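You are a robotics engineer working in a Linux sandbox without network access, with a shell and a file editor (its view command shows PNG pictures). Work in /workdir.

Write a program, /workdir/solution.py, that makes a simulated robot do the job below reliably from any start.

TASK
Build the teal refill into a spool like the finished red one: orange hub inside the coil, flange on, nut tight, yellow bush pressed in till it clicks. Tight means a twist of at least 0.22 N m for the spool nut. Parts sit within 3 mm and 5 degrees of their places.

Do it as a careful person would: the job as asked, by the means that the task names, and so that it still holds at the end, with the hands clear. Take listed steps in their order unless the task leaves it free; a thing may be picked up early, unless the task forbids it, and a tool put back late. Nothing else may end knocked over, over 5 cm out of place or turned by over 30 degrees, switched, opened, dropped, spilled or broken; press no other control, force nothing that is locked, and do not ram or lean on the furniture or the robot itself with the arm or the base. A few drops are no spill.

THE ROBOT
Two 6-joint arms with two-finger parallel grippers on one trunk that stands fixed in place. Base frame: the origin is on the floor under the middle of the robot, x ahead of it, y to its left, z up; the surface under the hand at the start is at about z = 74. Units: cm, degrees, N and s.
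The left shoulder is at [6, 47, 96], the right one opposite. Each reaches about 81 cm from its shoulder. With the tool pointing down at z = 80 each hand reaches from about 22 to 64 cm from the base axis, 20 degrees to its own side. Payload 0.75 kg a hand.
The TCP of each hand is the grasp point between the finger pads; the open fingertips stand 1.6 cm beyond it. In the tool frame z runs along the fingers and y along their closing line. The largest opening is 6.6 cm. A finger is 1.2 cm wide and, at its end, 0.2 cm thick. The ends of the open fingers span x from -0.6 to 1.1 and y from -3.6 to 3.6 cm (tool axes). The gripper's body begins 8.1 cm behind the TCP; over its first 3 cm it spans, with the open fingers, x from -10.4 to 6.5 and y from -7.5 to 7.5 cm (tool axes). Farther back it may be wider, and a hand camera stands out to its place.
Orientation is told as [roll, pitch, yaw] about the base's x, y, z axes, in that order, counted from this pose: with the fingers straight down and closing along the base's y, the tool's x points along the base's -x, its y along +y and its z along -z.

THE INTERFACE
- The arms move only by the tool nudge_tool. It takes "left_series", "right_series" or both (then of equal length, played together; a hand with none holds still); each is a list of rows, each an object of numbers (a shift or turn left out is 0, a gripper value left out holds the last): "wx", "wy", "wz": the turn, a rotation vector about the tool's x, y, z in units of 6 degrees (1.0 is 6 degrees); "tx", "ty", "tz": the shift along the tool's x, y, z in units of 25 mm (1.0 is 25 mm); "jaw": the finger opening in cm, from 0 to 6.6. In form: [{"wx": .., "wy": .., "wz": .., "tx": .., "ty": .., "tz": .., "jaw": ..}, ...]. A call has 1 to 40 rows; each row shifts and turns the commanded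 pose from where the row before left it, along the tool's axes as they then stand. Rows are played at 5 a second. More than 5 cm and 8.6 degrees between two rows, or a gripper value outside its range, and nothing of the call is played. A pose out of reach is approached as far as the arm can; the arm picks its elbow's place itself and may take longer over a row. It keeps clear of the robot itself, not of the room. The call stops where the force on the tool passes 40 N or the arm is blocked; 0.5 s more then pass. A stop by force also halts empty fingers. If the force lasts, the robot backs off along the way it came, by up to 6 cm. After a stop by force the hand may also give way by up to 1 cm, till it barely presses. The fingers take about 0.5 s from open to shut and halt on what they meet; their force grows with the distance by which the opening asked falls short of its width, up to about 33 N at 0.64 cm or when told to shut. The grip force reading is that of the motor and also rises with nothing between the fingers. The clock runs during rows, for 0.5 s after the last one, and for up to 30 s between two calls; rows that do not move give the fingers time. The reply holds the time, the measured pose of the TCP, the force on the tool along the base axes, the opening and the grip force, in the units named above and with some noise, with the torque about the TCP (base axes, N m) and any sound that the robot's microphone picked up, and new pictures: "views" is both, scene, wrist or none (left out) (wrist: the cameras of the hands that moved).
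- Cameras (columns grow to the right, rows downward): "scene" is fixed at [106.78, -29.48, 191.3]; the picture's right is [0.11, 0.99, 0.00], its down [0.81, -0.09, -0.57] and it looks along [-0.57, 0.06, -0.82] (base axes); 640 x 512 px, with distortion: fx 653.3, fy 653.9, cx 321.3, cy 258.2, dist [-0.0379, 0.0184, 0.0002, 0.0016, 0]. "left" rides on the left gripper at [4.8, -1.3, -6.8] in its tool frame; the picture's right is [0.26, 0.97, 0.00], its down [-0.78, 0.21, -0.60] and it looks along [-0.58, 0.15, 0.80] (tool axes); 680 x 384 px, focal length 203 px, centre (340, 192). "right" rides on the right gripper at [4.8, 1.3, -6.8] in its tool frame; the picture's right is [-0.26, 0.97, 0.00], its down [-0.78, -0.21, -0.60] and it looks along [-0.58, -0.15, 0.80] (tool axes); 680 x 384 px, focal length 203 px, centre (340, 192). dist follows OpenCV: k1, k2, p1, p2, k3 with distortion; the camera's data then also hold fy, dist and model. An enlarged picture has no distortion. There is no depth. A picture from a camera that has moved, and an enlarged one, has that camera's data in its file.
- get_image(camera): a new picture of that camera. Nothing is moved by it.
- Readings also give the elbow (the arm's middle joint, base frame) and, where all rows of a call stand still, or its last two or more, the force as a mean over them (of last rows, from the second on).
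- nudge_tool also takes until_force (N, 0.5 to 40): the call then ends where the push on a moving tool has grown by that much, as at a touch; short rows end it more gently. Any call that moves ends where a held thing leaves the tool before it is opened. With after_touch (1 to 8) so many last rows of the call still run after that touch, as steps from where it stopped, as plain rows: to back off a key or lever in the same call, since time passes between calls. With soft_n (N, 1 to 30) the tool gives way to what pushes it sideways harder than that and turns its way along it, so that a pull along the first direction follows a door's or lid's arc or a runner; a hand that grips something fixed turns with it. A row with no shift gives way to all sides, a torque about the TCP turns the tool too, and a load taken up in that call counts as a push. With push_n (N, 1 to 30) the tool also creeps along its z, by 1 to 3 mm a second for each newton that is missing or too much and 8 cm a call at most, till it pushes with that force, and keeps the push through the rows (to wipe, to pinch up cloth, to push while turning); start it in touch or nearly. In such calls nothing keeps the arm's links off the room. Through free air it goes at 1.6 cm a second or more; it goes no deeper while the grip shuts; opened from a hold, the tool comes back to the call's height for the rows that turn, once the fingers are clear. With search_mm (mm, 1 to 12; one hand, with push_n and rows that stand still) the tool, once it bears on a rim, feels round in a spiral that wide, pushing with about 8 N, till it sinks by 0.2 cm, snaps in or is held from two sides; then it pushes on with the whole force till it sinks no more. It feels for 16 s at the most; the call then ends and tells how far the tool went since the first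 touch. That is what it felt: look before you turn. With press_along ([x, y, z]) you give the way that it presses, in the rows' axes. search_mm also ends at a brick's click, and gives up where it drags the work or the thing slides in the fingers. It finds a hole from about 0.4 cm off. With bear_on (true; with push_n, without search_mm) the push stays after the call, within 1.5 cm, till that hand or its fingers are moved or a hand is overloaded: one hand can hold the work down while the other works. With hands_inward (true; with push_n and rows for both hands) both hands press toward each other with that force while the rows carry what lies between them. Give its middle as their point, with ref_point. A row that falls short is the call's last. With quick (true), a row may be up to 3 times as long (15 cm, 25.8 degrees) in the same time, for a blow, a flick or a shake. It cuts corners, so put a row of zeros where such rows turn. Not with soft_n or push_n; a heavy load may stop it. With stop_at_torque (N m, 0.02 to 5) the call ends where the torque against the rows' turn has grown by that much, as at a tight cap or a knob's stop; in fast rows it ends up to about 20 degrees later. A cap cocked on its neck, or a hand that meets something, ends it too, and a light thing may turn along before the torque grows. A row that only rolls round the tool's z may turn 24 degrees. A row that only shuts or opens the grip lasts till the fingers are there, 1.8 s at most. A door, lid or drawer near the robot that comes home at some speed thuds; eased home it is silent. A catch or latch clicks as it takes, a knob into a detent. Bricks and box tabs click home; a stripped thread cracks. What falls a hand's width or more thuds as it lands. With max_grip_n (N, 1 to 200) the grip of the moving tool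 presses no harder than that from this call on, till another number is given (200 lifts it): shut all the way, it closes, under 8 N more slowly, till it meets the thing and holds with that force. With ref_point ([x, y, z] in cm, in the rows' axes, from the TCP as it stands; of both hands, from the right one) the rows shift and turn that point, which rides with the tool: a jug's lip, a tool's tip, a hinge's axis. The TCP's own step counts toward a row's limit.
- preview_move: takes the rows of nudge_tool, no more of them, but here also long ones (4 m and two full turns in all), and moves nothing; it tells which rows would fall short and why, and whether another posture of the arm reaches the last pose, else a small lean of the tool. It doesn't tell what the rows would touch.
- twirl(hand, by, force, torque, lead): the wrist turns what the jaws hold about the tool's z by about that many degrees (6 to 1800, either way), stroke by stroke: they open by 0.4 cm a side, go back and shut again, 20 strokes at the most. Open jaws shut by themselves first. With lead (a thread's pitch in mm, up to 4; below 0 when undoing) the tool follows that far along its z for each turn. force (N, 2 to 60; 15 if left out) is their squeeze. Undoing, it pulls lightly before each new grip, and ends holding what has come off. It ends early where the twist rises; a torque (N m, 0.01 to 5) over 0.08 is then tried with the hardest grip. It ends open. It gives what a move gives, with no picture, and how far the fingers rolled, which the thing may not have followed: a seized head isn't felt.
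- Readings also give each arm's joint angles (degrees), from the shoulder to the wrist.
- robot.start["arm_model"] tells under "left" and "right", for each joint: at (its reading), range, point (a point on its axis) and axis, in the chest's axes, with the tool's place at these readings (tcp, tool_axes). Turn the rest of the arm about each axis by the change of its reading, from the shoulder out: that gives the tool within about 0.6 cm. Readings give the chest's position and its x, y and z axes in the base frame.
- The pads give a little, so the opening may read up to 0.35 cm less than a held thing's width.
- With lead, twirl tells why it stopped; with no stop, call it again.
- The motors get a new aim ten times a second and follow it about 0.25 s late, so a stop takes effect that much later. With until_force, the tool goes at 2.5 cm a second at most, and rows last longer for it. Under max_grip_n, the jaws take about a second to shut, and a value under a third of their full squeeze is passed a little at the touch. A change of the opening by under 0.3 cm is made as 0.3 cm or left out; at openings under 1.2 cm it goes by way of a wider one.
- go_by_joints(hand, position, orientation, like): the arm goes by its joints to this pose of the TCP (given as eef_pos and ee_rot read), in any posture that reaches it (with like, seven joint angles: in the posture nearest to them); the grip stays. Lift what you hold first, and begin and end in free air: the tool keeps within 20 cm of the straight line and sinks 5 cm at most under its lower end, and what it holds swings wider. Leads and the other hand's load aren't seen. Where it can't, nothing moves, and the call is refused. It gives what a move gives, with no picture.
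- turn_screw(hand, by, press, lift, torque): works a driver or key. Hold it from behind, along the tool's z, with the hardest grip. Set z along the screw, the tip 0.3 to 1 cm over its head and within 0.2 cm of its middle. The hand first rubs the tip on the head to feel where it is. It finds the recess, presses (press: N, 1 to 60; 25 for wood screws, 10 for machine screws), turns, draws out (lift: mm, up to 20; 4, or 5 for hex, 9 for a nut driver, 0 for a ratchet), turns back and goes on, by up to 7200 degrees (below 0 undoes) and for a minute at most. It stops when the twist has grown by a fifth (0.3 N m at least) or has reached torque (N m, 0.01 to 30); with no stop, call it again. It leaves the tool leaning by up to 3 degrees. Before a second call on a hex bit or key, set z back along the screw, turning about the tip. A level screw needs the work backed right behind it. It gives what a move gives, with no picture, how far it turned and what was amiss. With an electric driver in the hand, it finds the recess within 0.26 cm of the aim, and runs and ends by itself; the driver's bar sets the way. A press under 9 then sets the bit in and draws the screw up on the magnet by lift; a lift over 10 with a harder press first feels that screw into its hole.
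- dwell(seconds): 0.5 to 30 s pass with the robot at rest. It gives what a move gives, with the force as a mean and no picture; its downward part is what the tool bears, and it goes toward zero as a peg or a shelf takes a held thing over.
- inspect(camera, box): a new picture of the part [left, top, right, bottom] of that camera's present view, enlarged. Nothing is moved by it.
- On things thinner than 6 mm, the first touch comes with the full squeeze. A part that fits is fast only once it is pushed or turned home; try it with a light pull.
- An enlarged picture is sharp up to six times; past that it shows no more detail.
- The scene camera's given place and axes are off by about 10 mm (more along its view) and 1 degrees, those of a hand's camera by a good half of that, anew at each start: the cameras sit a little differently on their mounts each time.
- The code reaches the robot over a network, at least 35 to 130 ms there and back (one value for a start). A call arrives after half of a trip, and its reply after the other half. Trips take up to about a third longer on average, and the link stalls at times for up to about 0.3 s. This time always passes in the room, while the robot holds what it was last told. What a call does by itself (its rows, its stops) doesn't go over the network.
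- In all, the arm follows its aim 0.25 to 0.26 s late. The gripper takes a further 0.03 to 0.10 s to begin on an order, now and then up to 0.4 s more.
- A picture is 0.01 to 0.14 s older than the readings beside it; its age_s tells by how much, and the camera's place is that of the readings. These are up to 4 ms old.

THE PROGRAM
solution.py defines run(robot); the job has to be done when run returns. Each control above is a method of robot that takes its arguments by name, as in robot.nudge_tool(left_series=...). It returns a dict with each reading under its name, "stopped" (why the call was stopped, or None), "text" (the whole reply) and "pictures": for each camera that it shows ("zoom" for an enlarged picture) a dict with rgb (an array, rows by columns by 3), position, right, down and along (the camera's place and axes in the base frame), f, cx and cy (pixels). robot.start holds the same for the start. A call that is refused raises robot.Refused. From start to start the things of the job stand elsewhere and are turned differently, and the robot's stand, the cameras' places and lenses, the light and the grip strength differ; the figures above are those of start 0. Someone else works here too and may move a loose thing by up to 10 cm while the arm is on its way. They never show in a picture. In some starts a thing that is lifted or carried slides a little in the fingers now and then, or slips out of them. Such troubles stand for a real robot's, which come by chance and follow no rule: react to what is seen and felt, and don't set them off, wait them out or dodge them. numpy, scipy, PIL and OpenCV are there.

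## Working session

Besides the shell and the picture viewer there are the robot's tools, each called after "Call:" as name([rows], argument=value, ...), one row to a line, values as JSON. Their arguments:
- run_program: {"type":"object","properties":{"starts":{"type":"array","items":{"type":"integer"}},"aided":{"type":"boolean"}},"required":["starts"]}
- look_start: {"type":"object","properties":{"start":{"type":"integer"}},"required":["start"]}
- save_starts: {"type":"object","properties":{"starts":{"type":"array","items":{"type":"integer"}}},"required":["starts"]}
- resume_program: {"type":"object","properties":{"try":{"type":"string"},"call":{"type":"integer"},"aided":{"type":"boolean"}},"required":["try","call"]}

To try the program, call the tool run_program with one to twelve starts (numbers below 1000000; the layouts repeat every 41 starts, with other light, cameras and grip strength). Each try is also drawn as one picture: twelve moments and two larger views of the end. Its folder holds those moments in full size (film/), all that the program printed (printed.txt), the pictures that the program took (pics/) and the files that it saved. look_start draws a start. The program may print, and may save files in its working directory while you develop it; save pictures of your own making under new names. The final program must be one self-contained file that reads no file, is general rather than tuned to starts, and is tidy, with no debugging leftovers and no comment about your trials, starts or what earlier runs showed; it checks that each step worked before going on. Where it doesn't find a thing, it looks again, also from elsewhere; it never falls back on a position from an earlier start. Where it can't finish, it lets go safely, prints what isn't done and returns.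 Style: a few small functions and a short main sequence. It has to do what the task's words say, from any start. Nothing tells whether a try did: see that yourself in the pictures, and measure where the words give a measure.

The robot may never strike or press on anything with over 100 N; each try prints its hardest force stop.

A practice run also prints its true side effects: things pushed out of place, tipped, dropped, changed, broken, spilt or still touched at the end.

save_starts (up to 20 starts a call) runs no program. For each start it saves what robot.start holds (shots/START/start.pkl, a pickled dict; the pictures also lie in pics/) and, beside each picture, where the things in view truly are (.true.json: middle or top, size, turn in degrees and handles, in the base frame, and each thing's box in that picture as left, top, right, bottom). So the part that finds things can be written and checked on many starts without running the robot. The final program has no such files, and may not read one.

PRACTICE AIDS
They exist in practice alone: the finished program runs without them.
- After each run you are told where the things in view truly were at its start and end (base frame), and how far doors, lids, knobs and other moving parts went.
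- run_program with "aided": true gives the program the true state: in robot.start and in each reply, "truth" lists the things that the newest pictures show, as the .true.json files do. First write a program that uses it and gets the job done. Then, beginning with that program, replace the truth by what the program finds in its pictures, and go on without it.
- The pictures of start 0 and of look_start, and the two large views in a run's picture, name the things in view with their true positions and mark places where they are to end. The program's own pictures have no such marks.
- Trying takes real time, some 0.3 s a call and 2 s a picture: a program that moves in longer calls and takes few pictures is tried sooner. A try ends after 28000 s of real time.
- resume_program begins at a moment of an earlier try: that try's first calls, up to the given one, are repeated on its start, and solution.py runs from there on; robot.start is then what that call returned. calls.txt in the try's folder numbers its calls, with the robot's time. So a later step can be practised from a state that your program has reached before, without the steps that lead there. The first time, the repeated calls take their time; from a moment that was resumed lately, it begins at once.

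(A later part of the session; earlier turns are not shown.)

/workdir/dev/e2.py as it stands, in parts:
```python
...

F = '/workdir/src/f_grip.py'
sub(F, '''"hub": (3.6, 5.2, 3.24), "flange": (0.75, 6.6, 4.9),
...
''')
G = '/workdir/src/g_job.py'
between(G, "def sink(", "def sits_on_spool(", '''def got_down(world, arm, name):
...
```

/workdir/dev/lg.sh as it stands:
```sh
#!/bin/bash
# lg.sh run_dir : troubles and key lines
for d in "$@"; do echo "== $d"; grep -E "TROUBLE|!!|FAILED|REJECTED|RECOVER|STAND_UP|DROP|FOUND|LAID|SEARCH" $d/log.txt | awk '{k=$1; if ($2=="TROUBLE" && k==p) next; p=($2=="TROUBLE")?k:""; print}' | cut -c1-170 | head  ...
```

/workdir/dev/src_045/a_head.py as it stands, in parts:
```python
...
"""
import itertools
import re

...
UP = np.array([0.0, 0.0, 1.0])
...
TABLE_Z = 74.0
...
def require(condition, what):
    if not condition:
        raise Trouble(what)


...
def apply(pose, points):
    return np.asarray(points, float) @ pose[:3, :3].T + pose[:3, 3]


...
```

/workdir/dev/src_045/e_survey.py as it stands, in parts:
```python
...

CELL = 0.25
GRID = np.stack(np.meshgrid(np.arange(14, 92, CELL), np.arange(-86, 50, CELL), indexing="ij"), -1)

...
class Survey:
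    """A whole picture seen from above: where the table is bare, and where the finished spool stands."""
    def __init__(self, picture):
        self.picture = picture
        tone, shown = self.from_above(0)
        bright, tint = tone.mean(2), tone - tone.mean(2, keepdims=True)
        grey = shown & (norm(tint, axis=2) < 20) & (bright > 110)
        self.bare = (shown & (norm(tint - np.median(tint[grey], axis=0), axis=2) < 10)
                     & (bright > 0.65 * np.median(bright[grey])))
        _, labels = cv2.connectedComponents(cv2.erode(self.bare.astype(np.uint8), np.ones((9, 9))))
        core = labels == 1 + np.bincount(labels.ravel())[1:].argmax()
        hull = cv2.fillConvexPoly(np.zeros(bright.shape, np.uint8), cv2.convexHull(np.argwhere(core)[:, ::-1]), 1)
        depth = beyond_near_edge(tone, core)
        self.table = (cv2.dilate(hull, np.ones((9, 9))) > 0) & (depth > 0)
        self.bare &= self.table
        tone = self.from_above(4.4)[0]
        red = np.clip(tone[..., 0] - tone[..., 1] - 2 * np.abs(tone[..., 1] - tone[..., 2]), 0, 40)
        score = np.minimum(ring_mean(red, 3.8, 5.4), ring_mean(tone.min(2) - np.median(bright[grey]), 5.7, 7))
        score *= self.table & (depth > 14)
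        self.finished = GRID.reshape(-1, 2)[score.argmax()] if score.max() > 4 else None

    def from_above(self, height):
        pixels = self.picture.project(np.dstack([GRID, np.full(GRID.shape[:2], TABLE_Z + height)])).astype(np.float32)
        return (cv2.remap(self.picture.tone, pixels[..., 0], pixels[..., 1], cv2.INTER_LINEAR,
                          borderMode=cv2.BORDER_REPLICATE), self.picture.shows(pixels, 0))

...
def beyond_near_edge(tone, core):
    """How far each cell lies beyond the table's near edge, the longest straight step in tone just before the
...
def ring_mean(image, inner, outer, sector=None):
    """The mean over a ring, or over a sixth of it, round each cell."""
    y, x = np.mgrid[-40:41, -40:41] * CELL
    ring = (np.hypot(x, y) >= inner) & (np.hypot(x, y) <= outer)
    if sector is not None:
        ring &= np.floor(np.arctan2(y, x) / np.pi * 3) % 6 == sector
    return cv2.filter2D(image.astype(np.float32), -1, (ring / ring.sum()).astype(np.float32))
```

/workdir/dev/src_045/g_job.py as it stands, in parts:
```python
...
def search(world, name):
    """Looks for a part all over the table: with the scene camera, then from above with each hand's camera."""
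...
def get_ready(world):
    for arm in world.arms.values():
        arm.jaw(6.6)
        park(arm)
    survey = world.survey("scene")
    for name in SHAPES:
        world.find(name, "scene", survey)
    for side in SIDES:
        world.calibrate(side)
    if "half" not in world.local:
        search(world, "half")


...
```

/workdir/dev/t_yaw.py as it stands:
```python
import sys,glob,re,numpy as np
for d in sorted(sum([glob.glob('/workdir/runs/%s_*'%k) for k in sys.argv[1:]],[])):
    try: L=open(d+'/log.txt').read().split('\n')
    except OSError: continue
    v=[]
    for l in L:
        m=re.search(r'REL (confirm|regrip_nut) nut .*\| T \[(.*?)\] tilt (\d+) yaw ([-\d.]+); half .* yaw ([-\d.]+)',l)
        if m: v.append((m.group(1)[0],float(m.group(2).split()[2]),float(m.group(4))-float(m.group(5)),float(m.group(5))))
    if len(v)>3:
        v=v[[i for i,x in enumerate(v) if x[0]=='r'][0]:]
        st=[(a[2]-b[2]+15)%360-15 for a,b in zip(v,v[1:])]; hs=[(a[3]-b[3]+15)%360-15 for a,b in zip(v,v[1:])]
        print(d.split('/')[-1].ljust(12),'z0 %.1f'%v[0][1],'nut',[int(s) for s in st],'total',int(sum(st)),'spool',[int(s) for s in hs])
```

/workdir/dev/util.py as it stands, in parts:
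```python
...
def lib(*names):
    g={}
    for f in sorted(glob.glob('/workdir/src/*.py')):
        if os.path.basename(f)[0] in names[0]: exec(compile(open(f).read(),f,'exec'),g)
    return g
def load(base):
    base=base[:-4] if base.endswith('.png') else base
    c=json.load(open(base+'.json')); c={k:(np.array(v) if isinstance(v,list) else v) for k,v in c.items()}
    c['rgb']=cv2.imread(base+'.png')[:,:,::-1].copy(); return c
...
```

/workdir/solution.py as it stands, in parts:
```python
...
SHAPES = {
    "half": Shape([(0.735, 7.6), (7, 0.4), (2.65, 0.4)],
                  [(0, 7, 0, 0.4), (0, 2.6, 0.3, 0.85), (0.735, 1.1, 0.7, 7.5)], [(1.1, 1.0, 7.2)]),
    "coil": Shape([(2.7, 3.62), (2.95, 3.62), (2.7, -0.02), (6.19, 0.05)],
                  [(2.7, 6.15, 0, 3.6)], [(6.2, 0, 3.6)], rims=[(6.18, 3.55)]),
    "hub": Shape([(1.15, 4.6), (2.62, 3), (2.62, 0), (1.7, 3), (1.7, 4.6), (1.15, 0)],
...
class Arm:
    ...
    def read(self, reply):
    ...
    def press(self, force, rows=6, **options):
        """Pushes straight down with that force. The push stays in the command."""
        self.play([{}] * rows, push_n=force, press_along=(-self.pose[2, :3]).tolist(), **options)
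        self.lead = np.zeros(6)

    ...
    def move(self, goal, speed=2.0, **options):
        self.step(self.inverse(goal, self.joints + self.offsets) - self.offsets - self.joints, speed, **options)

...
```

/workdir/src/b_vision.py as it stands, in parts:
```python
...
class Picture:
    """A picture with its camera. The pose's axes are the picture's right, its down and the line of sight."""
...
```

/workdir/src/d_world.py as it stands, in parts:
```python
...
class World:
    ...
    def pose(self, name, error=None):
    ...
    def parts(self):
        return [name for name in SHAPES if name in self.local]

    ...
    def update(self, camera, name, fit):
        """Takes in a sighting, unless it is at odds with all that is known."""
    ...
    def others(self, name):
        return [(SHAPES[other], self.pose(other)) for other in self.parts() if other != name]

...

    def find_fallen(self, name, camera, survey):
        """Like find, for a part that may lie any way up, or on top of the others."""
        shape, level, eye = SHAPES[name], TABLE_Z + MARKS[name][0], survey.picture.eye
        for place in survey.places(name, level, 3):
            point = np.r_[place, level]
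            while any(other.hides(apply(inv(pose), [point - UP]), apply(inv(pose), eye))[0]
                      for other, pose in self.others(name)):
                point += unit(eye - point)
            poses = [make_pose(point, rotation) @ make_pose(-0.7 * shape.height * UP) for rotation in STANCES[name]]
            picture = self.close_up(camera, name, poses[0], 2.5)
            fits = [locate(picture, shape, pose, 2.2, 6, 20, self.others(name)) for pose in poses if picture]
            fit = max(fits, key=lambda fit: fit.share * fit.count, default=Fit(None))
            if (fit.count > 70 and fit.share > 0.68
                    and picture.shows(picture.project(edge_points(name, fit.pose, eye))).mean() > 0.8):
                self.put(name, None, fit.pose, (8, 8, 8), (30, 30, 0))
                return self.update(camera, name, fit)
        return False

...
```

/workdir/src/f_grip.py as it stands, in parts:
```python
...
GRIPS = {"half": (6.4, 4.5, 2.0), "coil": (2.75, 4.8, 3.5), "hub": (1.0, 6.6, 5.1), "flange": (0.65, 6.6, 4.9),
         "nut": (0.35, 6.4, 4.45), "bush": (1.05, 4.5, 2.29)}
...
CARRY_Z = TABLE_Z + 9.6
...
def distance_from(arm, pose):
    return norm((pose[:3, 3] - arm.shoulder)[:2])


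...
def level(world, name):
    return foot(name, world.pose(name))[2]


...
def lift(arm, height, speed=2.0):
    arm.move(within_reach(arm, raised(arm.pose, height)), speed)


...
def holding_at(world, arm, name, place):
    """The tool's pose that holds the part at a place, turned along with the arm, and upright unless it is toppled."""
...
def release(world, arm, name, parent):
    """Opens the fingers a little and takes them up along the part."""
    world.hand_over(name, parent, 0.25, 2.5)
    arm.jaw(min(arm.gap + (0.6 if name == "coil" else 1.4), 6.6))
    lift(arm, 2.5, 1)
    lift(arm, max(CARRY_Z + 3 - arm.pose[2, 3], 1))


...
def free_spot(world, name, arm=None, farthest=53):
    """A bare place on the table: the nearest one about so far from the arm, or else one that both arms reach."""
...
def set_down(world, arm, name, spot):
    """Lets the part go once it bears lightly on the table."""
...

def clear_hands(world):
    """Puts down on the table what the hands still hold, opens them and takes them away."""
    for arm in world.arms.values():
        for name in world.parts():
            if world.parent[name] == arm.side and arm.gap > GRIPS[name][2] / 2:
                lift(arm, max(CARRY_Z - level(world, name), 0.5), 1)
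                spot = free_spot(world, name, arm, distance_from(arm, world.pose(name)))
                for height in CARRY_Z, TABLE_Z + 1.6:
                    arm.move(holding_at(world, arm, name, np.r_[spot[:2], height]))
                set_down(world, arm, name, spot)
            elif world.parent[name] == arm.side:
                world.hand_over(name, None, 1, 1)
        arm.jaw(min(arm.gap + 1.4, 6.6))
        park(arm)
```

```bash
cd /workdir && cut -c1-120 runs/048_start21/log.txt | head -40; python3 - <<'E'
import cv2,numpy as np
d='runs/048_start21/'
z=[cv2.resize(cv2.imread(d+'fit%03d.jpg'%k),(426,341)) for k in (11,12,13,14,15,16)]
cv2.imwrite('dev/z.png',np.vstack([np.hstack(z[:3]),np.hstack(z[3:])]))
E
```

```text
[6]    fit001 scene half sh0.23 n62 b0.12 reach1.8 d[ 0.15 -1.3  -3.92] tilt[0.27 0.9 ]
[7]    fit002 scene half sh0.18 n48 b0.00 reach1.8 d[-1.39 -2.42 -2.36] tilt[ 0.01 -1.42]
[8]    fit003 scene half sh0.54 n143 b0.00 reach1.8 d[ 0.22 -3.78 -2.63] tilt[1.12 0.36]
[9]    fit004 scene half sh0.12 n32 b0.14 reach1.8 d[-2.34 -3.52 -3.01] tilt[ 1.13 -1.26]
[10]    fit005 scene half sh0.09 n25 b0.00 reach1.8 d[1.11 3.81 3.24] tilt[-0.1  -0.24]
[11]    fit006 scene coil sh0.85 n277 b1.00 reach1.8 d[ 0.25 -2.59 -1.89] tilt[1.05 0.35]
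[12]    fit007 scene hub sh0.92 n256 b1.00 reach1.8 d[ 0.81 -1.91  0.37] tilt[0.49 0.11]
[13]    fit008 scene flange sh0.18 n32 b0.00 reach1.8 d[-1.02  1.95 -0.44] tilt[5.81 0.5 ]
[14]    fit009 scene flange sh0.13 n41 b0.08 reach1.8 d[-0.15 -5.25 -4.18] tilt[ 1.77 -0.2 ]
[15]    fit010 scene flange sh0.86 n275 b1.00 reach1.8 d[0.05 0.53 0.04] tilt[-0.08 -0.02]
[16]    fit011 scene nut sh0.84 n149 b1.00 reach1.8 d[ 0.17 -1.44 -0.41] tilt[-0.13 -0.08]
[17]    fit012 scene bush sh0.75 n129 b0.71 reach1.8 d[-1.66  8.11  6.22] tilt[-0.49  0.33]
[17]       REJECTED scene bush
[18]    fit013 scene bush sh0.00 n0 b0.00 reach1.8 d[0. 0. 0.] tilt[0. 0.]
[19]    fit014 scene bush sh0.66 n102 b0.27 reach1.8 d[ 0.13 -0.07  0.66] tilt[-0.26  0.07]
[20]    fit015 scene bush sh0.21 n32 b0.22 reach1.8 d[-1.22  8.    6.92] tilt[-0.34  0.38]
[21]    fit016 scene bush sh0.16 n20 b0.03 reach1.8 d[0.07 0.5  3.18] tilt[-0.17 -0.13]
[22]    fit017 wrist other sh1.00 n108 b1.00 reach1.6 d[0.55 0.19 0.89] tilt[ 66.07 147.38]
[23]    fit018 scene hub sh0.93 n257 b1.00 reach0.4 d[-0.01  0.09  0.1 ] tilt[0.35 0.07]
[24]    fit019 wrist hub sh0.91 n244 b0.88 reach10.9 d[-3.23 -2.27  0.72] tilt[-0.24 -0.99]
[25]    fit020 scene coil sh0.86 n280 b1.00 reach0.3 d[-0.   -0.14 -0.04] tilt[-0.13  0.02]
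[26]    fit021 wrist coil sh0.00 n0 b0.00 reach1.1 d[0. 0. 0.] tilt[-0.02  0.02]
[27]    fit022 scene flange sh0.86 n274 b1.00 reach0.3 d[ 0.01 -0.02 -0.01] tilt[0.05 0.03]
[28]    fit023 wrist flange sh0.14 n42 b0.28 reach3.1 d[-1.17 -0.23 -2.89] tilt[1.47 3.9 ]
[29]    fit024 wrist other sh0.93 n100 b1.00 reach1.6 d[-0.15 -0.42  0.83] tilt[-76.9  142.07]
[30]    fit025 scene flange sh0.86 n274 b1.00 reach0.3 d[ 0.01 -0.   -0.  ] tilt[0.04 0.03]
[31]    fit026 wrist flange sh0.91 n260 b0.92 reach8.9 d[ 1.05 -1.73  1.49] tilt[-3.92 -1.6 ]
[32]    fit027 scene coil sh0.86 n280 b1.00 reach0.3 d[ 0.01 -0.15 -0.09] tilt[-0.09  0.01]
[33]    fit028 wrist coil sh0.79 n177 b0.82 reach2.1 d[-0.41 -0.01 -0.21] tilt[-0.18 -0.12]
[34]    fit029 scene hub sh0.94 n261 b1.00 reach0.3 d[-0.02  0.11  0.11] tilt[0.42 0.13]
[35]    fit030 wrist hub sh0.00 n0 b0.00 reach0.9 d[0. 0. 0.] tilt[0.31 0.08]
[35] SEARCH half
[37]    fit031 scene half sh0.20 n52 b0.14 reach1.8 d[-0.27  3.17  3.24] tilt[-1.14 -0.47]
[38]    fit032 scene half sh0.34 n90 b0.00 reach1.8 d[-0.21  2.41  1.  ] tilt[-1.14 -0.09]
[39]    fit033 scene half sh0.14 n37 b0.14 reach1.8 d[-2.52 -2.86 -2.14] tilt[ 0.22 -1.24]
[40]    fit034 scene half sh0.06 n17 b0.00 reach1.8 d[1.22 1.2  0.79] tilt[-1.6   1.04]
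[41]    fit035 scene half sh0.19 n35 b0.75 reach1.8 d[-1.73 -2.11 -1.45] tilt[2.54 0.03]
[44]    fit036 wrist half sh0.60 n135 b0.00 reach1.8 d[-0.19  0.11  0.22] tilt[ 0.57 -0.03]
[45]    fit037 wrist half sh0.88 n234 b0.80 reach1.8 d[-0.5  -0.3   0.39] tilt[ 0.62 -0.05]
```

View /workdir/dev/z.png

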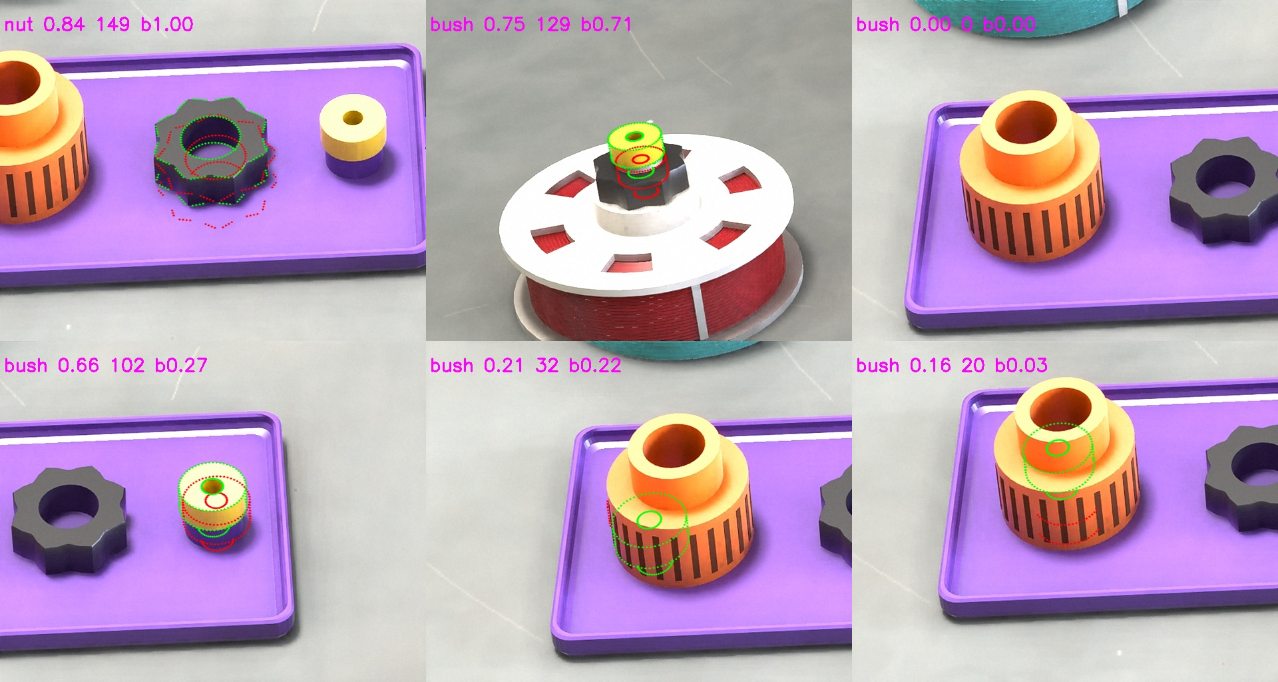

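```bash
cd /workdir && cat > dev/t_fin2.py <<'E'
import sys; sys.path.insert(0,'/workdir/dev')
from util import *
from multiprocessing import Pool
g=lib('abcdefg'); globals().update(g)
def expose(rgb,k):
    return np.clip(((rgb/255.)**2.2*k)**(1/2.2)*255,0,255).astype(np.uint8)
def variants(pic):
    S=Survey(pic); tone,shown=S.from_above(0); bright=tone.mean(2); tint=tone-tone.mean(2,keepdims=True)
    grey=shown&(norm(tint,axis=2)<20)&(bright>110); med=np.median(bright[grey])
    bare=(shown&(norm(tint-np.median(tint[grey],axis=0),axis=2)<10)&(bright>0.65*med))
    _,labels=cv2.connectedComponents(cv2.erode(bare.astype(np.uint8),np.ones((9,9)))); core=labels==1+np.bincount(labels.ravel())[1:].argmax()
    depth=beyond_near_edge(tone,core)
    tone=S.from_above(4.4)[0]
    red=np.clip(tone[...,0]-tone[...,1]-2*np.abs(tone[...,1]-tone[...,2]),0,40)
    r=ring_mean(red,3.8,5.4); out=[]
    for ref in med, med-10, min(med,235):
        sc=np.minimum(r,ring_mean(tone.min(2)-ref,5.7,7))*(S.table&(depth>14)); p=GRID.reshape(-1,2)[sc.argmax()]
        out.append((p,sc.max(),(sc*(norm(GRID-p,axis=2)>12)).max()))
    return med,out
def one(n):
    st=pickle.load(open('/workdir/shots/%d/start.pkl'%n,'rb')); res=[]
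    for k in 1,0.5,1.8,3:
        d=dict(st['pictures']['scene']); d['rgb']=expose(d['rgb'],k); res.append(variants(Picture(d)))
    return n,res
if __name__=='__main__':
    print(variants(Picture(load('/workdir/runs/047_start21/pics/006_scene'))))
    R=Pool(2).map(one,sorted(map(int,os.listdir('/workdir/shots'))))
    good=[(n,r) for n,r in R if r[0][1][0][1]>4]; print(len(good),'of',len(R))
    print('not at base:',[(n,[(o[0].tolist(),round(float(o[1]),1)) for o in r[0][1]]) for n,r in R if r[0][1][0][1]<=4])
    for j,k in enumerate((1,0.5,1.8,3)):
        for v in range(3):
            ok=sum(r[j][1][v][1]>4 and norm(r[j][1][v][0]-r[0][1][0][0])<3 for n,r in good)
            wrong=sum(r[j][1][v][1]>4 and norm(r[j][1][v][0]-r[0][1][0][0])>=3 for n,r in good)
            print(k,v,'ok',ok,'wrong',wrong,'second>4:',sum(r[j][1][v][2]>4 for n,r in good),'med',np.median([r[j][0] for n,r in good]))
E
python3 dev/t_fin2.py
```

```text
(np.float32(253.75038), [(array([ 79.25, -27.25]), np.float32(4.229292), np.float32(0.020018307)), (array([ 79. , -26.5]), np.float32(6.2520185), np.float32(3.8526547)), (array([ 77.5, -19. ]), np.float32(11.263397), np.float32(2.7345786))])
99 of 100
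not at base: [(260, [([69.5, -28.25], 3.8), ([70.0, -27.75], 4.2), ([69.5, -28.25], 3.8)])]
1 0 ok 99 wrong 0 second>4: 3 med 206.95853
1 1 ok 98 wrong 1 second>4: 16 med 206.95853
1 2 ok 99 wrong 0 second>4: 3 med 206.95853
0.5 0 ok 99 wrong 0 second>4: 2 med 178.1084
0.5 1 ok 97 wrong 2 second>4: 13 med 178.1084
0.5 2 ok 99 wrong 0 second>4: 2 med 178.1084
1.8 0 ok 77 wrong 1 second>4: 1 med 235.74538
1.8 1 ok 96 wrong 1 second>4: 6 med 235.74538
1.8 2 ok 94 wrong 2 second>4: 8 med 235.74538
3 0 ok 29 wrong 0 second>4: 0 med 257.5354
3 1 ok 87 wrong 5 second>4: 5 med 257.5354
3 2 ok 86 wrong 11 second>4: 31 med 257.5354
```

```bash
cd /workdir && sed -i 's/for ref in med, med-10, min(med,235):/for ref in med, min(med,248), min(med,0.6*med+92):/' dev/t_fin2.py && python3 dev/t_fin2.py
```

```text
(np.float32(253.75038), [(array([ 79.25, -27.25]), np.float32(4.229292), np.float32(0.020018307)), (array([ 79.  , -26.75]), np.float32(6.2277975), np.float32(0.7333703)), (array([ 79. , -26.5]), np.float32(6.2520185), np.float32(3.6585908))])
99 of 100
not at base: [(260, [([69.5, -28.25], 3.8), ([69.5, -28.25], 3.8), ([69.5, -28.25], 3.8)])]
1 0 ok 99 wrong 0 second>4: 3 med 206.95853
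1 1 ok 99 wrong 0 second>4: 3 med 206.95853
1 2 ok 99 wrong 0 second>4: 3 med 206.95853
0.5 0 ok 99 wrong 0 second>4: 2 med 178.1084
0.5 1 ok 99 wrong 0 second>4: 2 med 178.1084
0.5 2 ok 99 wrong 0 second>4: 2 med 178.1084
1.8 0 ok 77 wrong 1 second>4: 1 med 235.74538
1.8 1 ok 94 wrong 1 second>4: 1 med 235.74538
1.8 2 ok 95 wrong 1 second>4: 2 med 235.74538
3 0 ok 29 wrong 0 second>4: 0 med 257.5354
3 1 ok 87 wrong 6 second>4: 3 med 257.5354
3 2 ok 88 wrong 7 second>4: 6 med 257.5354
```

```bash
cd /workdir && cp -r src dev/src_047 && python3 - <<'E'
def sub(p,a,b):
    s=open(p).read(); assert s.count(a)==1,(p,a); open(p,'w').write(s.replace(a,b))
sub('src/e_survey.py','''        score = np.minimum(ring_mean(red, 3.8, 5.4), ring_mean(tone.min(2) - np.median(bright[grey]), 5.7, 7))
        score *= self.table & (depth > 14)
''','''        white = tone.min(2) - min(np.median(bright[grey]), GLARE)
        score = np.minimum(ring_mean(red, 3.8, 5.4), ring_mean(white, 5.7, 7)) * (self.table & (depth > 14))
''')
sub('src/e_survey.py','''CELL = 0.25
''','''GLARE = 246  # a table that looks brighter than this is over-exposed, so white stands out no more
CELL = 0.25
''')
sub('src/d_world.py','''    def find_fallen(self, name, camera, survey):
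''','''    def is_loose(self, name, pose):
        """Whether a part seen at that pose lies on the table or on the others, and so not on the finished spool."""
        middle = apply(pose, SHAPES[name].height / 2 * UP)
        return (middle[2] < TABLE_Z + SHAPES[name].height / 2 + 3
                or any(norm(middle[:2] - other[:2, 3]) < shape.radius + 1 for shape, other in self.others(name)))

    def find_fallen(self, name, camera, survey):
''')
sub('src/d_world.py','''            if (fit.count > 70 and fit.share > 0.68
''','''            if (fit.count > 70 and fit.share > 0.68 and self.is_loose(name, fit.pose)
''')
sub('src/f_grip.py','''def clear_hands(world):
    """Puts down on the table what the hands still hold, opens them and takes them away."""
    for arm in world.arms.values():
        for name in world.parts():
            if world.parent[name] == arm.side and arm.gap > GRIPS[name][2] / 2:
                lift(arm, max(CARRY_Z - level(world, name), 0.5), 1)
                spot = free_spot(world, name, arm, distance_from(arm, world.pose(name)))
                for height in CARRY_Z, TABLE_Z + 1.6:
                    arm.move(holding_at(world, arm, name, np.r_[spot[:2], height]))
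                set_down(world, arm, name, spot)
''','''def put_away(world, arm, name):
    """Sets a held part down on a free spot or, if it cannot be taken there, on what lies under it."""
    try:
        lift(arm, max(CARRY_Z - level(world, name), 0.5), 1)
        spot = free_spot(world, name, arm, distance_from(arm, world.pose(name)))
        for height in CARRY_Z, TABLE_Z + 1.6:
            arm.move(holding_at(world, arm, name, np.r_[spot[:2], height]))
    except Trouble:
        arm.press(3, 30)
        return release(world, arm, name, None)
    set_down(world, arm, name, spot)


def clear_hands(world):
    """Puts down what the hands still hold, opens them and takes them away."""
    for arm in world.arms.values():
        for name in world.parts():
            if world.parent[name] == arm.side and arm.gap > GRIPS[name][2] / 2:
                put_away(world, arm, name)
''')
sub('src/g_job.py','''    if "half" not in world.local:
        search(world, "half")
''','''    for name in SHAPES:
        if name not in world.local:
            with contextlib.suppress(Trouble):
                search(world, name)
    require("half" in world.local, "the spool half cannot be found")
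''')
sub('src/a_head.py','''import itertools
''','''import contextlib
import itertools
''')
E
dev/build.sh abcdefg dev/debug.py; grep -n "def widest_on_spool" -A3 solution.py; grep -n "def search" -A16 solution.py
```

```text
1167:def widest_on_spool(world):
1168-    return next((name for name in ("flange", "coil") if name in world.mounted), "half")
1169-
1170-
1182:def search(world, name):
1183-    """Looks for a part all over the table: with the scene camera, then from above with each hand's camera."""
1184-    find = world.find if name == widest_on_spool(world) else world.find_fallen
1185-    if find(name, "scene", world.survey("scene")):
1186-        return
1187-    for side, y in ("right", -50), ("right", -20), ("left", 15):
1188-        arm, place = world.arms[side], np.array([36, y, 100])
1189-        arm.move(within_reach(arm, make_pose(place, tool_rotation(bearing(arm, place) / 2, 18))), 3)
1190-        found = find(name, side, world.survey(side))
1191-        park(arm)
1192-        if found:
1193-            return
1194-    raise Trouble(f"the {name} cannot be found")
1195-
1196-
1197-def get_ready(world):
1198-    for arm in world.arms.values():
```

Call:
run_program(starts=[21,62,103,144], aided=true)

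```text
start 21: the program ran to its end; ended at 962 s after 546 calls; force stops 0; side effects: none; picture: runs/049_start21/film.png
truly, at the start (base frame, cm): empty spool half middle [56.1, -25.1, 77.8], turned -5.0 degrees; teal refill coil middle [59.7, -4.9, 75.8], turned 124.0 degrees; orange hub middle [59.5, 11.4, 76.7], turned -93.0 degrees; top flange middle [55.9, -46.7, 74.9], turned -122.0 degrees; spool nut middle [52.3, 11.7, 75.1], turned -93.0 degrees; yellow bush middle [46.9, 12.0, 75.5], turned -93.0 degrees
truly, at the end (base frame, cm): empty spool half middle [56.2, -25.6, 77.8], turned -162.0 degrees; teal refill coil middle [56.2, -25.5, 76.2], turned -47.0 degrees; orange hub middle [56.2, -25.5, 77.3], turned 49.0 degrees; top flange middle [56.2, -25.5, 78.9], turned 105.0 degrees; spool nut middle [56.2, -25.6, 80.5], turned 63.0 degrees; yellow bush middle [56.2, -25.6, 81.6], turned -136.0 degrees; purple parts tray middle [54.1, 11.7, 74.7], turned -93.0 degrees

start 62: the program ran to its end; ended at 559 s after 452 calls; force stops 0; side effects: none; picture: runs/049_start62/film.png
truly, at the start (base frame, cm): empty spool half middle [56.1, -25.1, 77.8], turned -5.0 degrees; teal refill coil middle [59.7, -4.9, 75.8], turned 124.0 degrees; orange hub middle [59.5, 11.4, 76.7], turned -93.0 degrees; top flange middle [55.9, -46.7, 74.9], turned -122.0 degrees; spool nut middle [52.3, 11.7, 75.1], turned -93.0 degrees; yellow bush middle [46.9, 12.0, 75.5], turned -93.0 degrees; purple parts tray middle [54.1, 11.7, 74.7], turned -93.0 degrees
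truly, at the end (base frame, cm): empty spool half middle [57.8, -25.0, 77.8], turned 128.0 degrees; teal refill coil middle [57.9, -25.0, 76.2], turned -117.0 degrees; orange hub middle [57.8, -24.9, 77.3], turned -42.0 degrees; top flange middle [57.8, -25.0, 78.9], turned 17.0 degrees; spool nut middle [57.8, -25.0, 80.5], turned -19.0 degrees; yellow bush middle [57.8, -25.0, 81.6], turned -136.0 degrees; purple parts tray middle [54.1, 11.6, 74.7], turned -92.0 degrees

start 103: the program ran to its end; ended at 547 s after 453 calls; force stops 0; side effects: none; picture: runs/049_start103/film.png
truly, at the start (base frame, cm): empty spool half middle [56.1, -25.1, 77.8], turned -5.0 degrees; teal refill coil middle [59.7, -4.9, 75.8], turned 124.0 degrees; orange hub middle [59.5, 11.4, 76.7], turned -93.0 degrees; top flange middle [55.9, -46.7, 74.9], turned -122.0 degrees; spool nut middle [52.3, 11.7, 75.1], turned -93.0 degrees; yellow bush middle [46.9, 12.0, 75.5], turned -93.0 degrees; purple parts tray middle [54.1, 11.7, 74.7], turned -93.0 degrees
truly, at the end (base frame, cm): empty spool half middle [59.7, -30.5, 77.8], turned 178.0 degrees; teal refill coil middle [59.7, -30.5, 76.2], turned -41.0 degrees; orange hub middle [59.8, -30.6, 77.3], turned 35.0 degrees; top flange middle [59.7, -30.6, 78.9], turned 79.0 degrees; spool nut middle [59.7, -30.5, 80.5], turned 13.0 degrees; yellow bush middle [59.7, -30.5, 81.6], turned -147.0 degrees; purple parts tray middle [54.2, 11.6, 74.7], turned -93.0 degrees

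start 144: the program ran to its end; ended at 635 s after 531 calls; force stops 0; side effects: none; picture: runs/049_start144/film.png
truly, at the start (base frame, cm): empty spool half middle [56.1, -25.1, 77.8], turned -5.0 degrees; teal refill coil middle [59.7, -4.9, 75.8], turned 124.0 degrees; orange hub middle [59.5, 11.4, 76.7], turned -93.0 degrees; top flange middle [55.9, -46.7, 74.9], turned -122.0 degrees; spool nut middle [52.2, 11.8, 75.1], turned -93.0 degrees; yellow bush middle [46.9, 12.0, 75.5], turned -93.0 degrees; purple parts tray middle [54.0, 11.7, 74.7], turned -93.0 degrees
truly, at the end (base frame, cm): empty spool half middle [59.2, -24.7, 77.8], turned 107.0 degrees; teal refill coil middle [59.2, -24.7, 76.2], turned -139.0 degrees; orange hub middle [59.2, -24.7, 77.3], turned -32.0 degrees; top flange middle [59.1, -24.7, 78.9], turned 12.0 degrees; spool nut middle [59.2, -24.7, 80.5], turned -40.0 degrees; yellow bush middle [59.2, -24.7, 81.6], turned -134.0 degrees; purple parts tray middle [54.1, 11.7, 74.7], turned -93.0 degrees
```

```bash
cd /workdir && N=9 dev/lg.sh runs/049_* 2>&1 | grep -v "heard\|search_mm" | cut -c1-200; python3 dev/t_yaw.py 049; python3 - <<'E'
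import cv2,glob,numpy as np
for d in sorted(glob.glob('runs/047_*')+glob.glob('runs/049_*')):
    o=[]
    for c in 'scene','left','right':
        im=cv2.imread(d+'/pics/000_%s.png'%c); o.append('%s med %d clip %.2f'%(c,np.median(im),(im.min(2)>250).mean()))
    print(d,o)
E
```

```text
== runs/049_start103
[47] SEARCH half
  twists: | -0.00 | 0.05 | -0.04 | 0.35 | -0.08 0.06 0.12 0.35 0.30 0.35 0.38 0.39 0.32 0.33 0.51 
== runs/049_start144
  twists: | 0.03 | 0.05 | -0.01 | 0.31 | 0.14 0.30 0.27 0.28 0.25 0.29 0.39 0.35 | 0.14 0.23 0.40 0.40 0.30 0.51 
== runs/049_start21
[35] SEARCH half
[46] SEARCH bush
[290] TROUBLE in pick the nut is not where it was
[290] RECOVER nut False
[294] SEARCH nut
[338]       REJECTED right half
[346]       REJECTED right half
  twists: | 0.03 | -0.08 | 0.09 | 0.22 | 0.38 | 0.04 0.07 0.24 0.40 0.19 0.27 0.29 0.38 0.28 0.40 0.43 
== runs/049_start62
[37] TROUBLE in pick the coil is not where it was
[37] RECOVER coil False
[41] SEARCH coil
[296] TROUBLE in regrip_nut the nut is not seen on the spindle
[296] RECOVER nut False
  twists: | 0.09 | | 0.09 | 0.00 | 0.26 | 0.09 0.25 0.27 0.41 0.29 0.25 0.46 0.53 
049_start103 z0 6.4 nut [285, 320, 307, 186, 5] total 1103 spool [5, 2, -1, 134, 38]
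049_start144 z0 6.4 nut [329, 309, 320, 125, 3, 1] total 1087 spool [4, 1, 3, 177, 30, 32]
049_start21  z0 6.4 nut [295, 319, 310, 159, 0, 4] total 1087 spool [1, 2, -1, 163, 302, 49]
049_start62  z0 6.4 nut [335, 0, 310, 317, 120, 5] total 1087 spool [1, 0, 2, 6, 182, 37]
runs/047_start20 ['scene med 130 clip 0.00', 'left med 108 clip 0.00', 'right med 162 clip 0.02']
runs/047_start21 ['scene med 231 clip 0.33', 'left med 113 clip 0.00', 'right med 129 clip 0.00']
runs/047_start22 ['scene med 116 clip 0.00', 'left med 116 clip 0.00', 'right med 89 clip 0.00']
runs/047_start23 ['scene med 134 clip 0.00', 'left med 100 clip 0.00', 'right med 154 clip 0.02']
runs/047_start24 ['scene med 137 clip 0.02', 'left med 82 clip 0.03', 'right med 154 clip 0.03']
runs/047_start25 ['scene med 148 clip 0.01', 'left med 107 clip 0.00', 'right med 114 clip 0.00']
runs/047_start26 ['scene med 133 clip 0.03', 'left med 83 clip 0.00', 'right med 114 clip 0.00']
runs/047_start27 ['scene med 155 clip 0.01', 'left med 138 clip 0.02', 'right med 147 clip 0.02']
runs/047_start28 ['scene med 136 clip 0.01', 'left med 114 clip 0.02', 'right med 123 clip 0.02']
runs/047_start29 ['scene med 134 clip 0.00', 'left med 121 clip 0.01', 'right med 125 clip 0.02']
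runs/049_start103 ['scene med 135 clip 0.00', 'left med 80 clip 0.00', 'right med 100 clip 0.01']
runs/049_start144 ['scene med 133 clip 0.00', 'left med 89 clip 0.01', 'right med 94 clip 0.02']
runs/049_start21 ['scene med 231 clip 0.33', 'left med 113 clip 0.00', 'right med 129 clip 0.00']
runs/049_start62 ['scene med 181 clip 0.02', 'left med 81 clip 0.00', 'right med 128 clip 0.00']
```

Call:
save_starts(starts=[410,411,412,413,414,415,416,417,418,419,420,421,422,423,424,425,426,427,428,429])

```text
shots/410: start.pkl, pics/000_scene.true.json, pics/000_right.true.json, pics/000_left.true.json
shots/411: start.pkl, pics/000_scene.true.json, pics/000_right.true.json, pics/000_left.true.json
shots/412: start.pkl, pics/000_scene.true.json, pics/000_right.true.json, pics/000_left.true.json
shots/413: start.pkl, pics/000_scene.true.json, pics/000_right.true.json, pics/000_left.true.json
shots/414: start.pkl, pics/000_scene.true.json, pics/000_right.true.json, pics/000_left.true.json
shots/415: start.pkl, pics/000_scene.true.json, pics/000_right.true.json, pics/000_left.true.json
shots/416: start.pkl, pics/000_scene.true.json, pics/000_right.true.json, pics/000_left.true.json
shots/417: start.pkl, pics/000_scene.true.json, pics/000_right.true.json, pics/000_left.true.json
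shots/418: start.pkl, pics/000_scene.true.json, pics/000_right.true.json, pics/000_left.true.json
shots/419: start.pkl, pics/000_scene.true.json, pics/000_right.true.json, pics/000_left.true.json
shots/420: start.pkl, pics/000_scene.true.json, pics/000_right.true.json, pics/000_left.true.json
shots/421: start.pkl, pics/000_scene.true.json, pics/000_right.true.json, pics/000_left.true.json
shots/422: start.pkl, pics/000_scene.true.json, pics/000_right.true.json, pics/000_left.true.json
shots/423: start.pkl, pics/000_scene.true.json, pics/000_right.true.json, pics/000_left.true.json
shots/424: start.pkl, pics/000_scene.true.json, pics/000_right.true.json, pics/000_left.true.json
shots/425: start.pkl, pics/000_scene.true.json, pics/000_right.true.json, pics/000_left.true.json
shots/426: start.pkl, pics/000_scene.true.json, pics/000_right.true.json, pics/000_left.true.json
shots/427: start.pkl, pics/000_scene.true.json, pics/000_right.true.json, pics/000_left.true.json
shots/428: start.pkl, pics/000_scene.true.json, pics/000_right.true.json, pics/000_left.true.json
shots/429: start.pkl, pics/000_scene.true.json, pics/000_right.true.json, pics/000_left.true.json
```

```bash
cd /workdir && cat > dev/t_cam.py <<'E'
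import cv2,glob,numpy as np,sys,os,pickle
cache='dev/cam.pkl'; C=pickle.load(open(cache,'rb')) if os.path.exists(cache) else {}
for d in glob.glob('shots/*')+glob.glob('runs/0[3-9]*_start*'):
    n=int(d.split('start')[-1].split('/')[-1])
    for c in 'scene','left','right':
        f=d+'/pics/000_%s.png'%c
        if (n,c) in C or not os.path.exists(f): continue
        im=cv2.imread(f).astype(np.float32); g=im.mean(2)
        hp=np.abs(g-cv2.GaussianBlur(g,(0,0),1.2)); gx=np.hypot(cv2.Sobel(g,5,1,0),cv2.Sobel(g,5,0,1)); g2=cv2.GaussianBlur(g,(0,0),2); gx2=np.hypot(cv2.Sobel(g2,5,1,0),cv2.Sobel(g2,5,0,1))
        m=im.reshape(-1,3).mean(0)
        C[n,c]=dict(mean=g.mean(),noise=np.median(hp),sharp=np.percentile(gx,99)/np.percentile(gx2,99),rb=m[2]/m[0],gr=2*m[1]/(m[0]+m[2]))
pickle.dump(C,open(cache,'wb'))
print(len(C)//3,'starts')
for c in 'scene','left','right':
    for q in 'mean','noise','sharp','rb','gr':
        v=sorted((round(float(x[q]),2),k[0]) for k,x in C.items() if k[1]==c)
        print(c,q,'median',v[len(v)//2][0],'low',v[:4],'high',v[-4:])
E
python3 dev/t_cam.py
```

```text
190 starts
scene mean median 124.46 low [(80.29, 97), (94.68, 428), (100.96, 300), (102.74, 294)] high [(158.21, 411), (159.32, 246), (161.93, 296), (188.33, 21)]
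scene noise median 1.02 low [(0.58, 22), (0.58, 223), (0.59, 251), (0.6, 15)] high [(1.68, 217), (1.7, 179), (1.74, 164), (1.79, 126)]
scene sharp median 2.46 low [(2.05, 251), (2.11, 133), (2.11, 172), (2.13, 177)] high [(2.76, 12), (2.76, 21), (2.76, 263), (2.79, 260)]
scene rb median 1.18 low [(1.0, 22), (1.01, 142), (1.02, 215), (1.04, 293)] high [(1.36, 3), (1.45, 171), (1.45, 211), (1.51, 166)]
scene gr median 1.0 low [(0.95, 171), (0.96, 27), (0.96, 90), (0.96, 302)] high [(1.02, 428), (1.03, 49), (1.03, 60), (1.03, 246)]
left mean median 111.48 low [(73.86, 292), (75.58, 10), (83.08, 141), (85.42, 17)] high [(141.93, 259), (144.68, 417), (149.29, 41), (149.62, 246)]
left noise median 0.95 low [(0.51, 246), (0.55, 167), (0.55, 182), (0.55, 303)] high [(1.71, 88), (1.72, 133), (1.72, 209), (1.78, 127)]
left sharp median 2.43 low [(1.76, 219), (1.77, 125), (1.81, 222), (1.83, 8)] high [(2.94, 28), (2.95, 305), (3.04, 208), (3.05, 295)]
left rb median 1.32 low [(1.08, 290), (1.09, 91), (1.12, 28), (1.14, 8)] high [(1.67, 414), (1.69, 92), (1.86, 166), (1.93, 219)]
left gr median 1.01 low [(0.97, 50), (0.97, 130), (0.98, 57), (0.98, 62)] high [(1.04, 180), (1.05, 88), (1.05, 217), (1.06, 211)]
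right mean median 117.9 low [(87.81, 304), (88.19, 257), (90.46, 421), (90.77, 17)] high [(147.76, 423), (148.51, 142), (153.62, 218), (171.39, 46)]
right noise median 0.87 low [(0.5, 216), (0.51, 20), (0.51, 133), (0.51, 224)] high [(1.62, 4), (1.62, 123), (1.62, 179), (1.67, 294)]
right sharp median 2.31 low [(1.78, 142), (1.8, 14), (1.8, 46), (1.82, 10)] high [(2.96, 137), (2.97, 262), (3.08, 42), (3.13, 3)]
right rb median 1.2 low [(1.02, 46), (1.04, 131), (1.05, 0), (1.05, 50)] high [(1.42, 217), (1.47, 98), (1.47, 294), (1.51, 48)]
right gr median 1.0 low [(0.96, 22), (0.97, 48), (0.97, 62), (0.97, 84)] high [(1.04, 126), (1.04, 132), (1.04, 141), (1.04, 416)]
```

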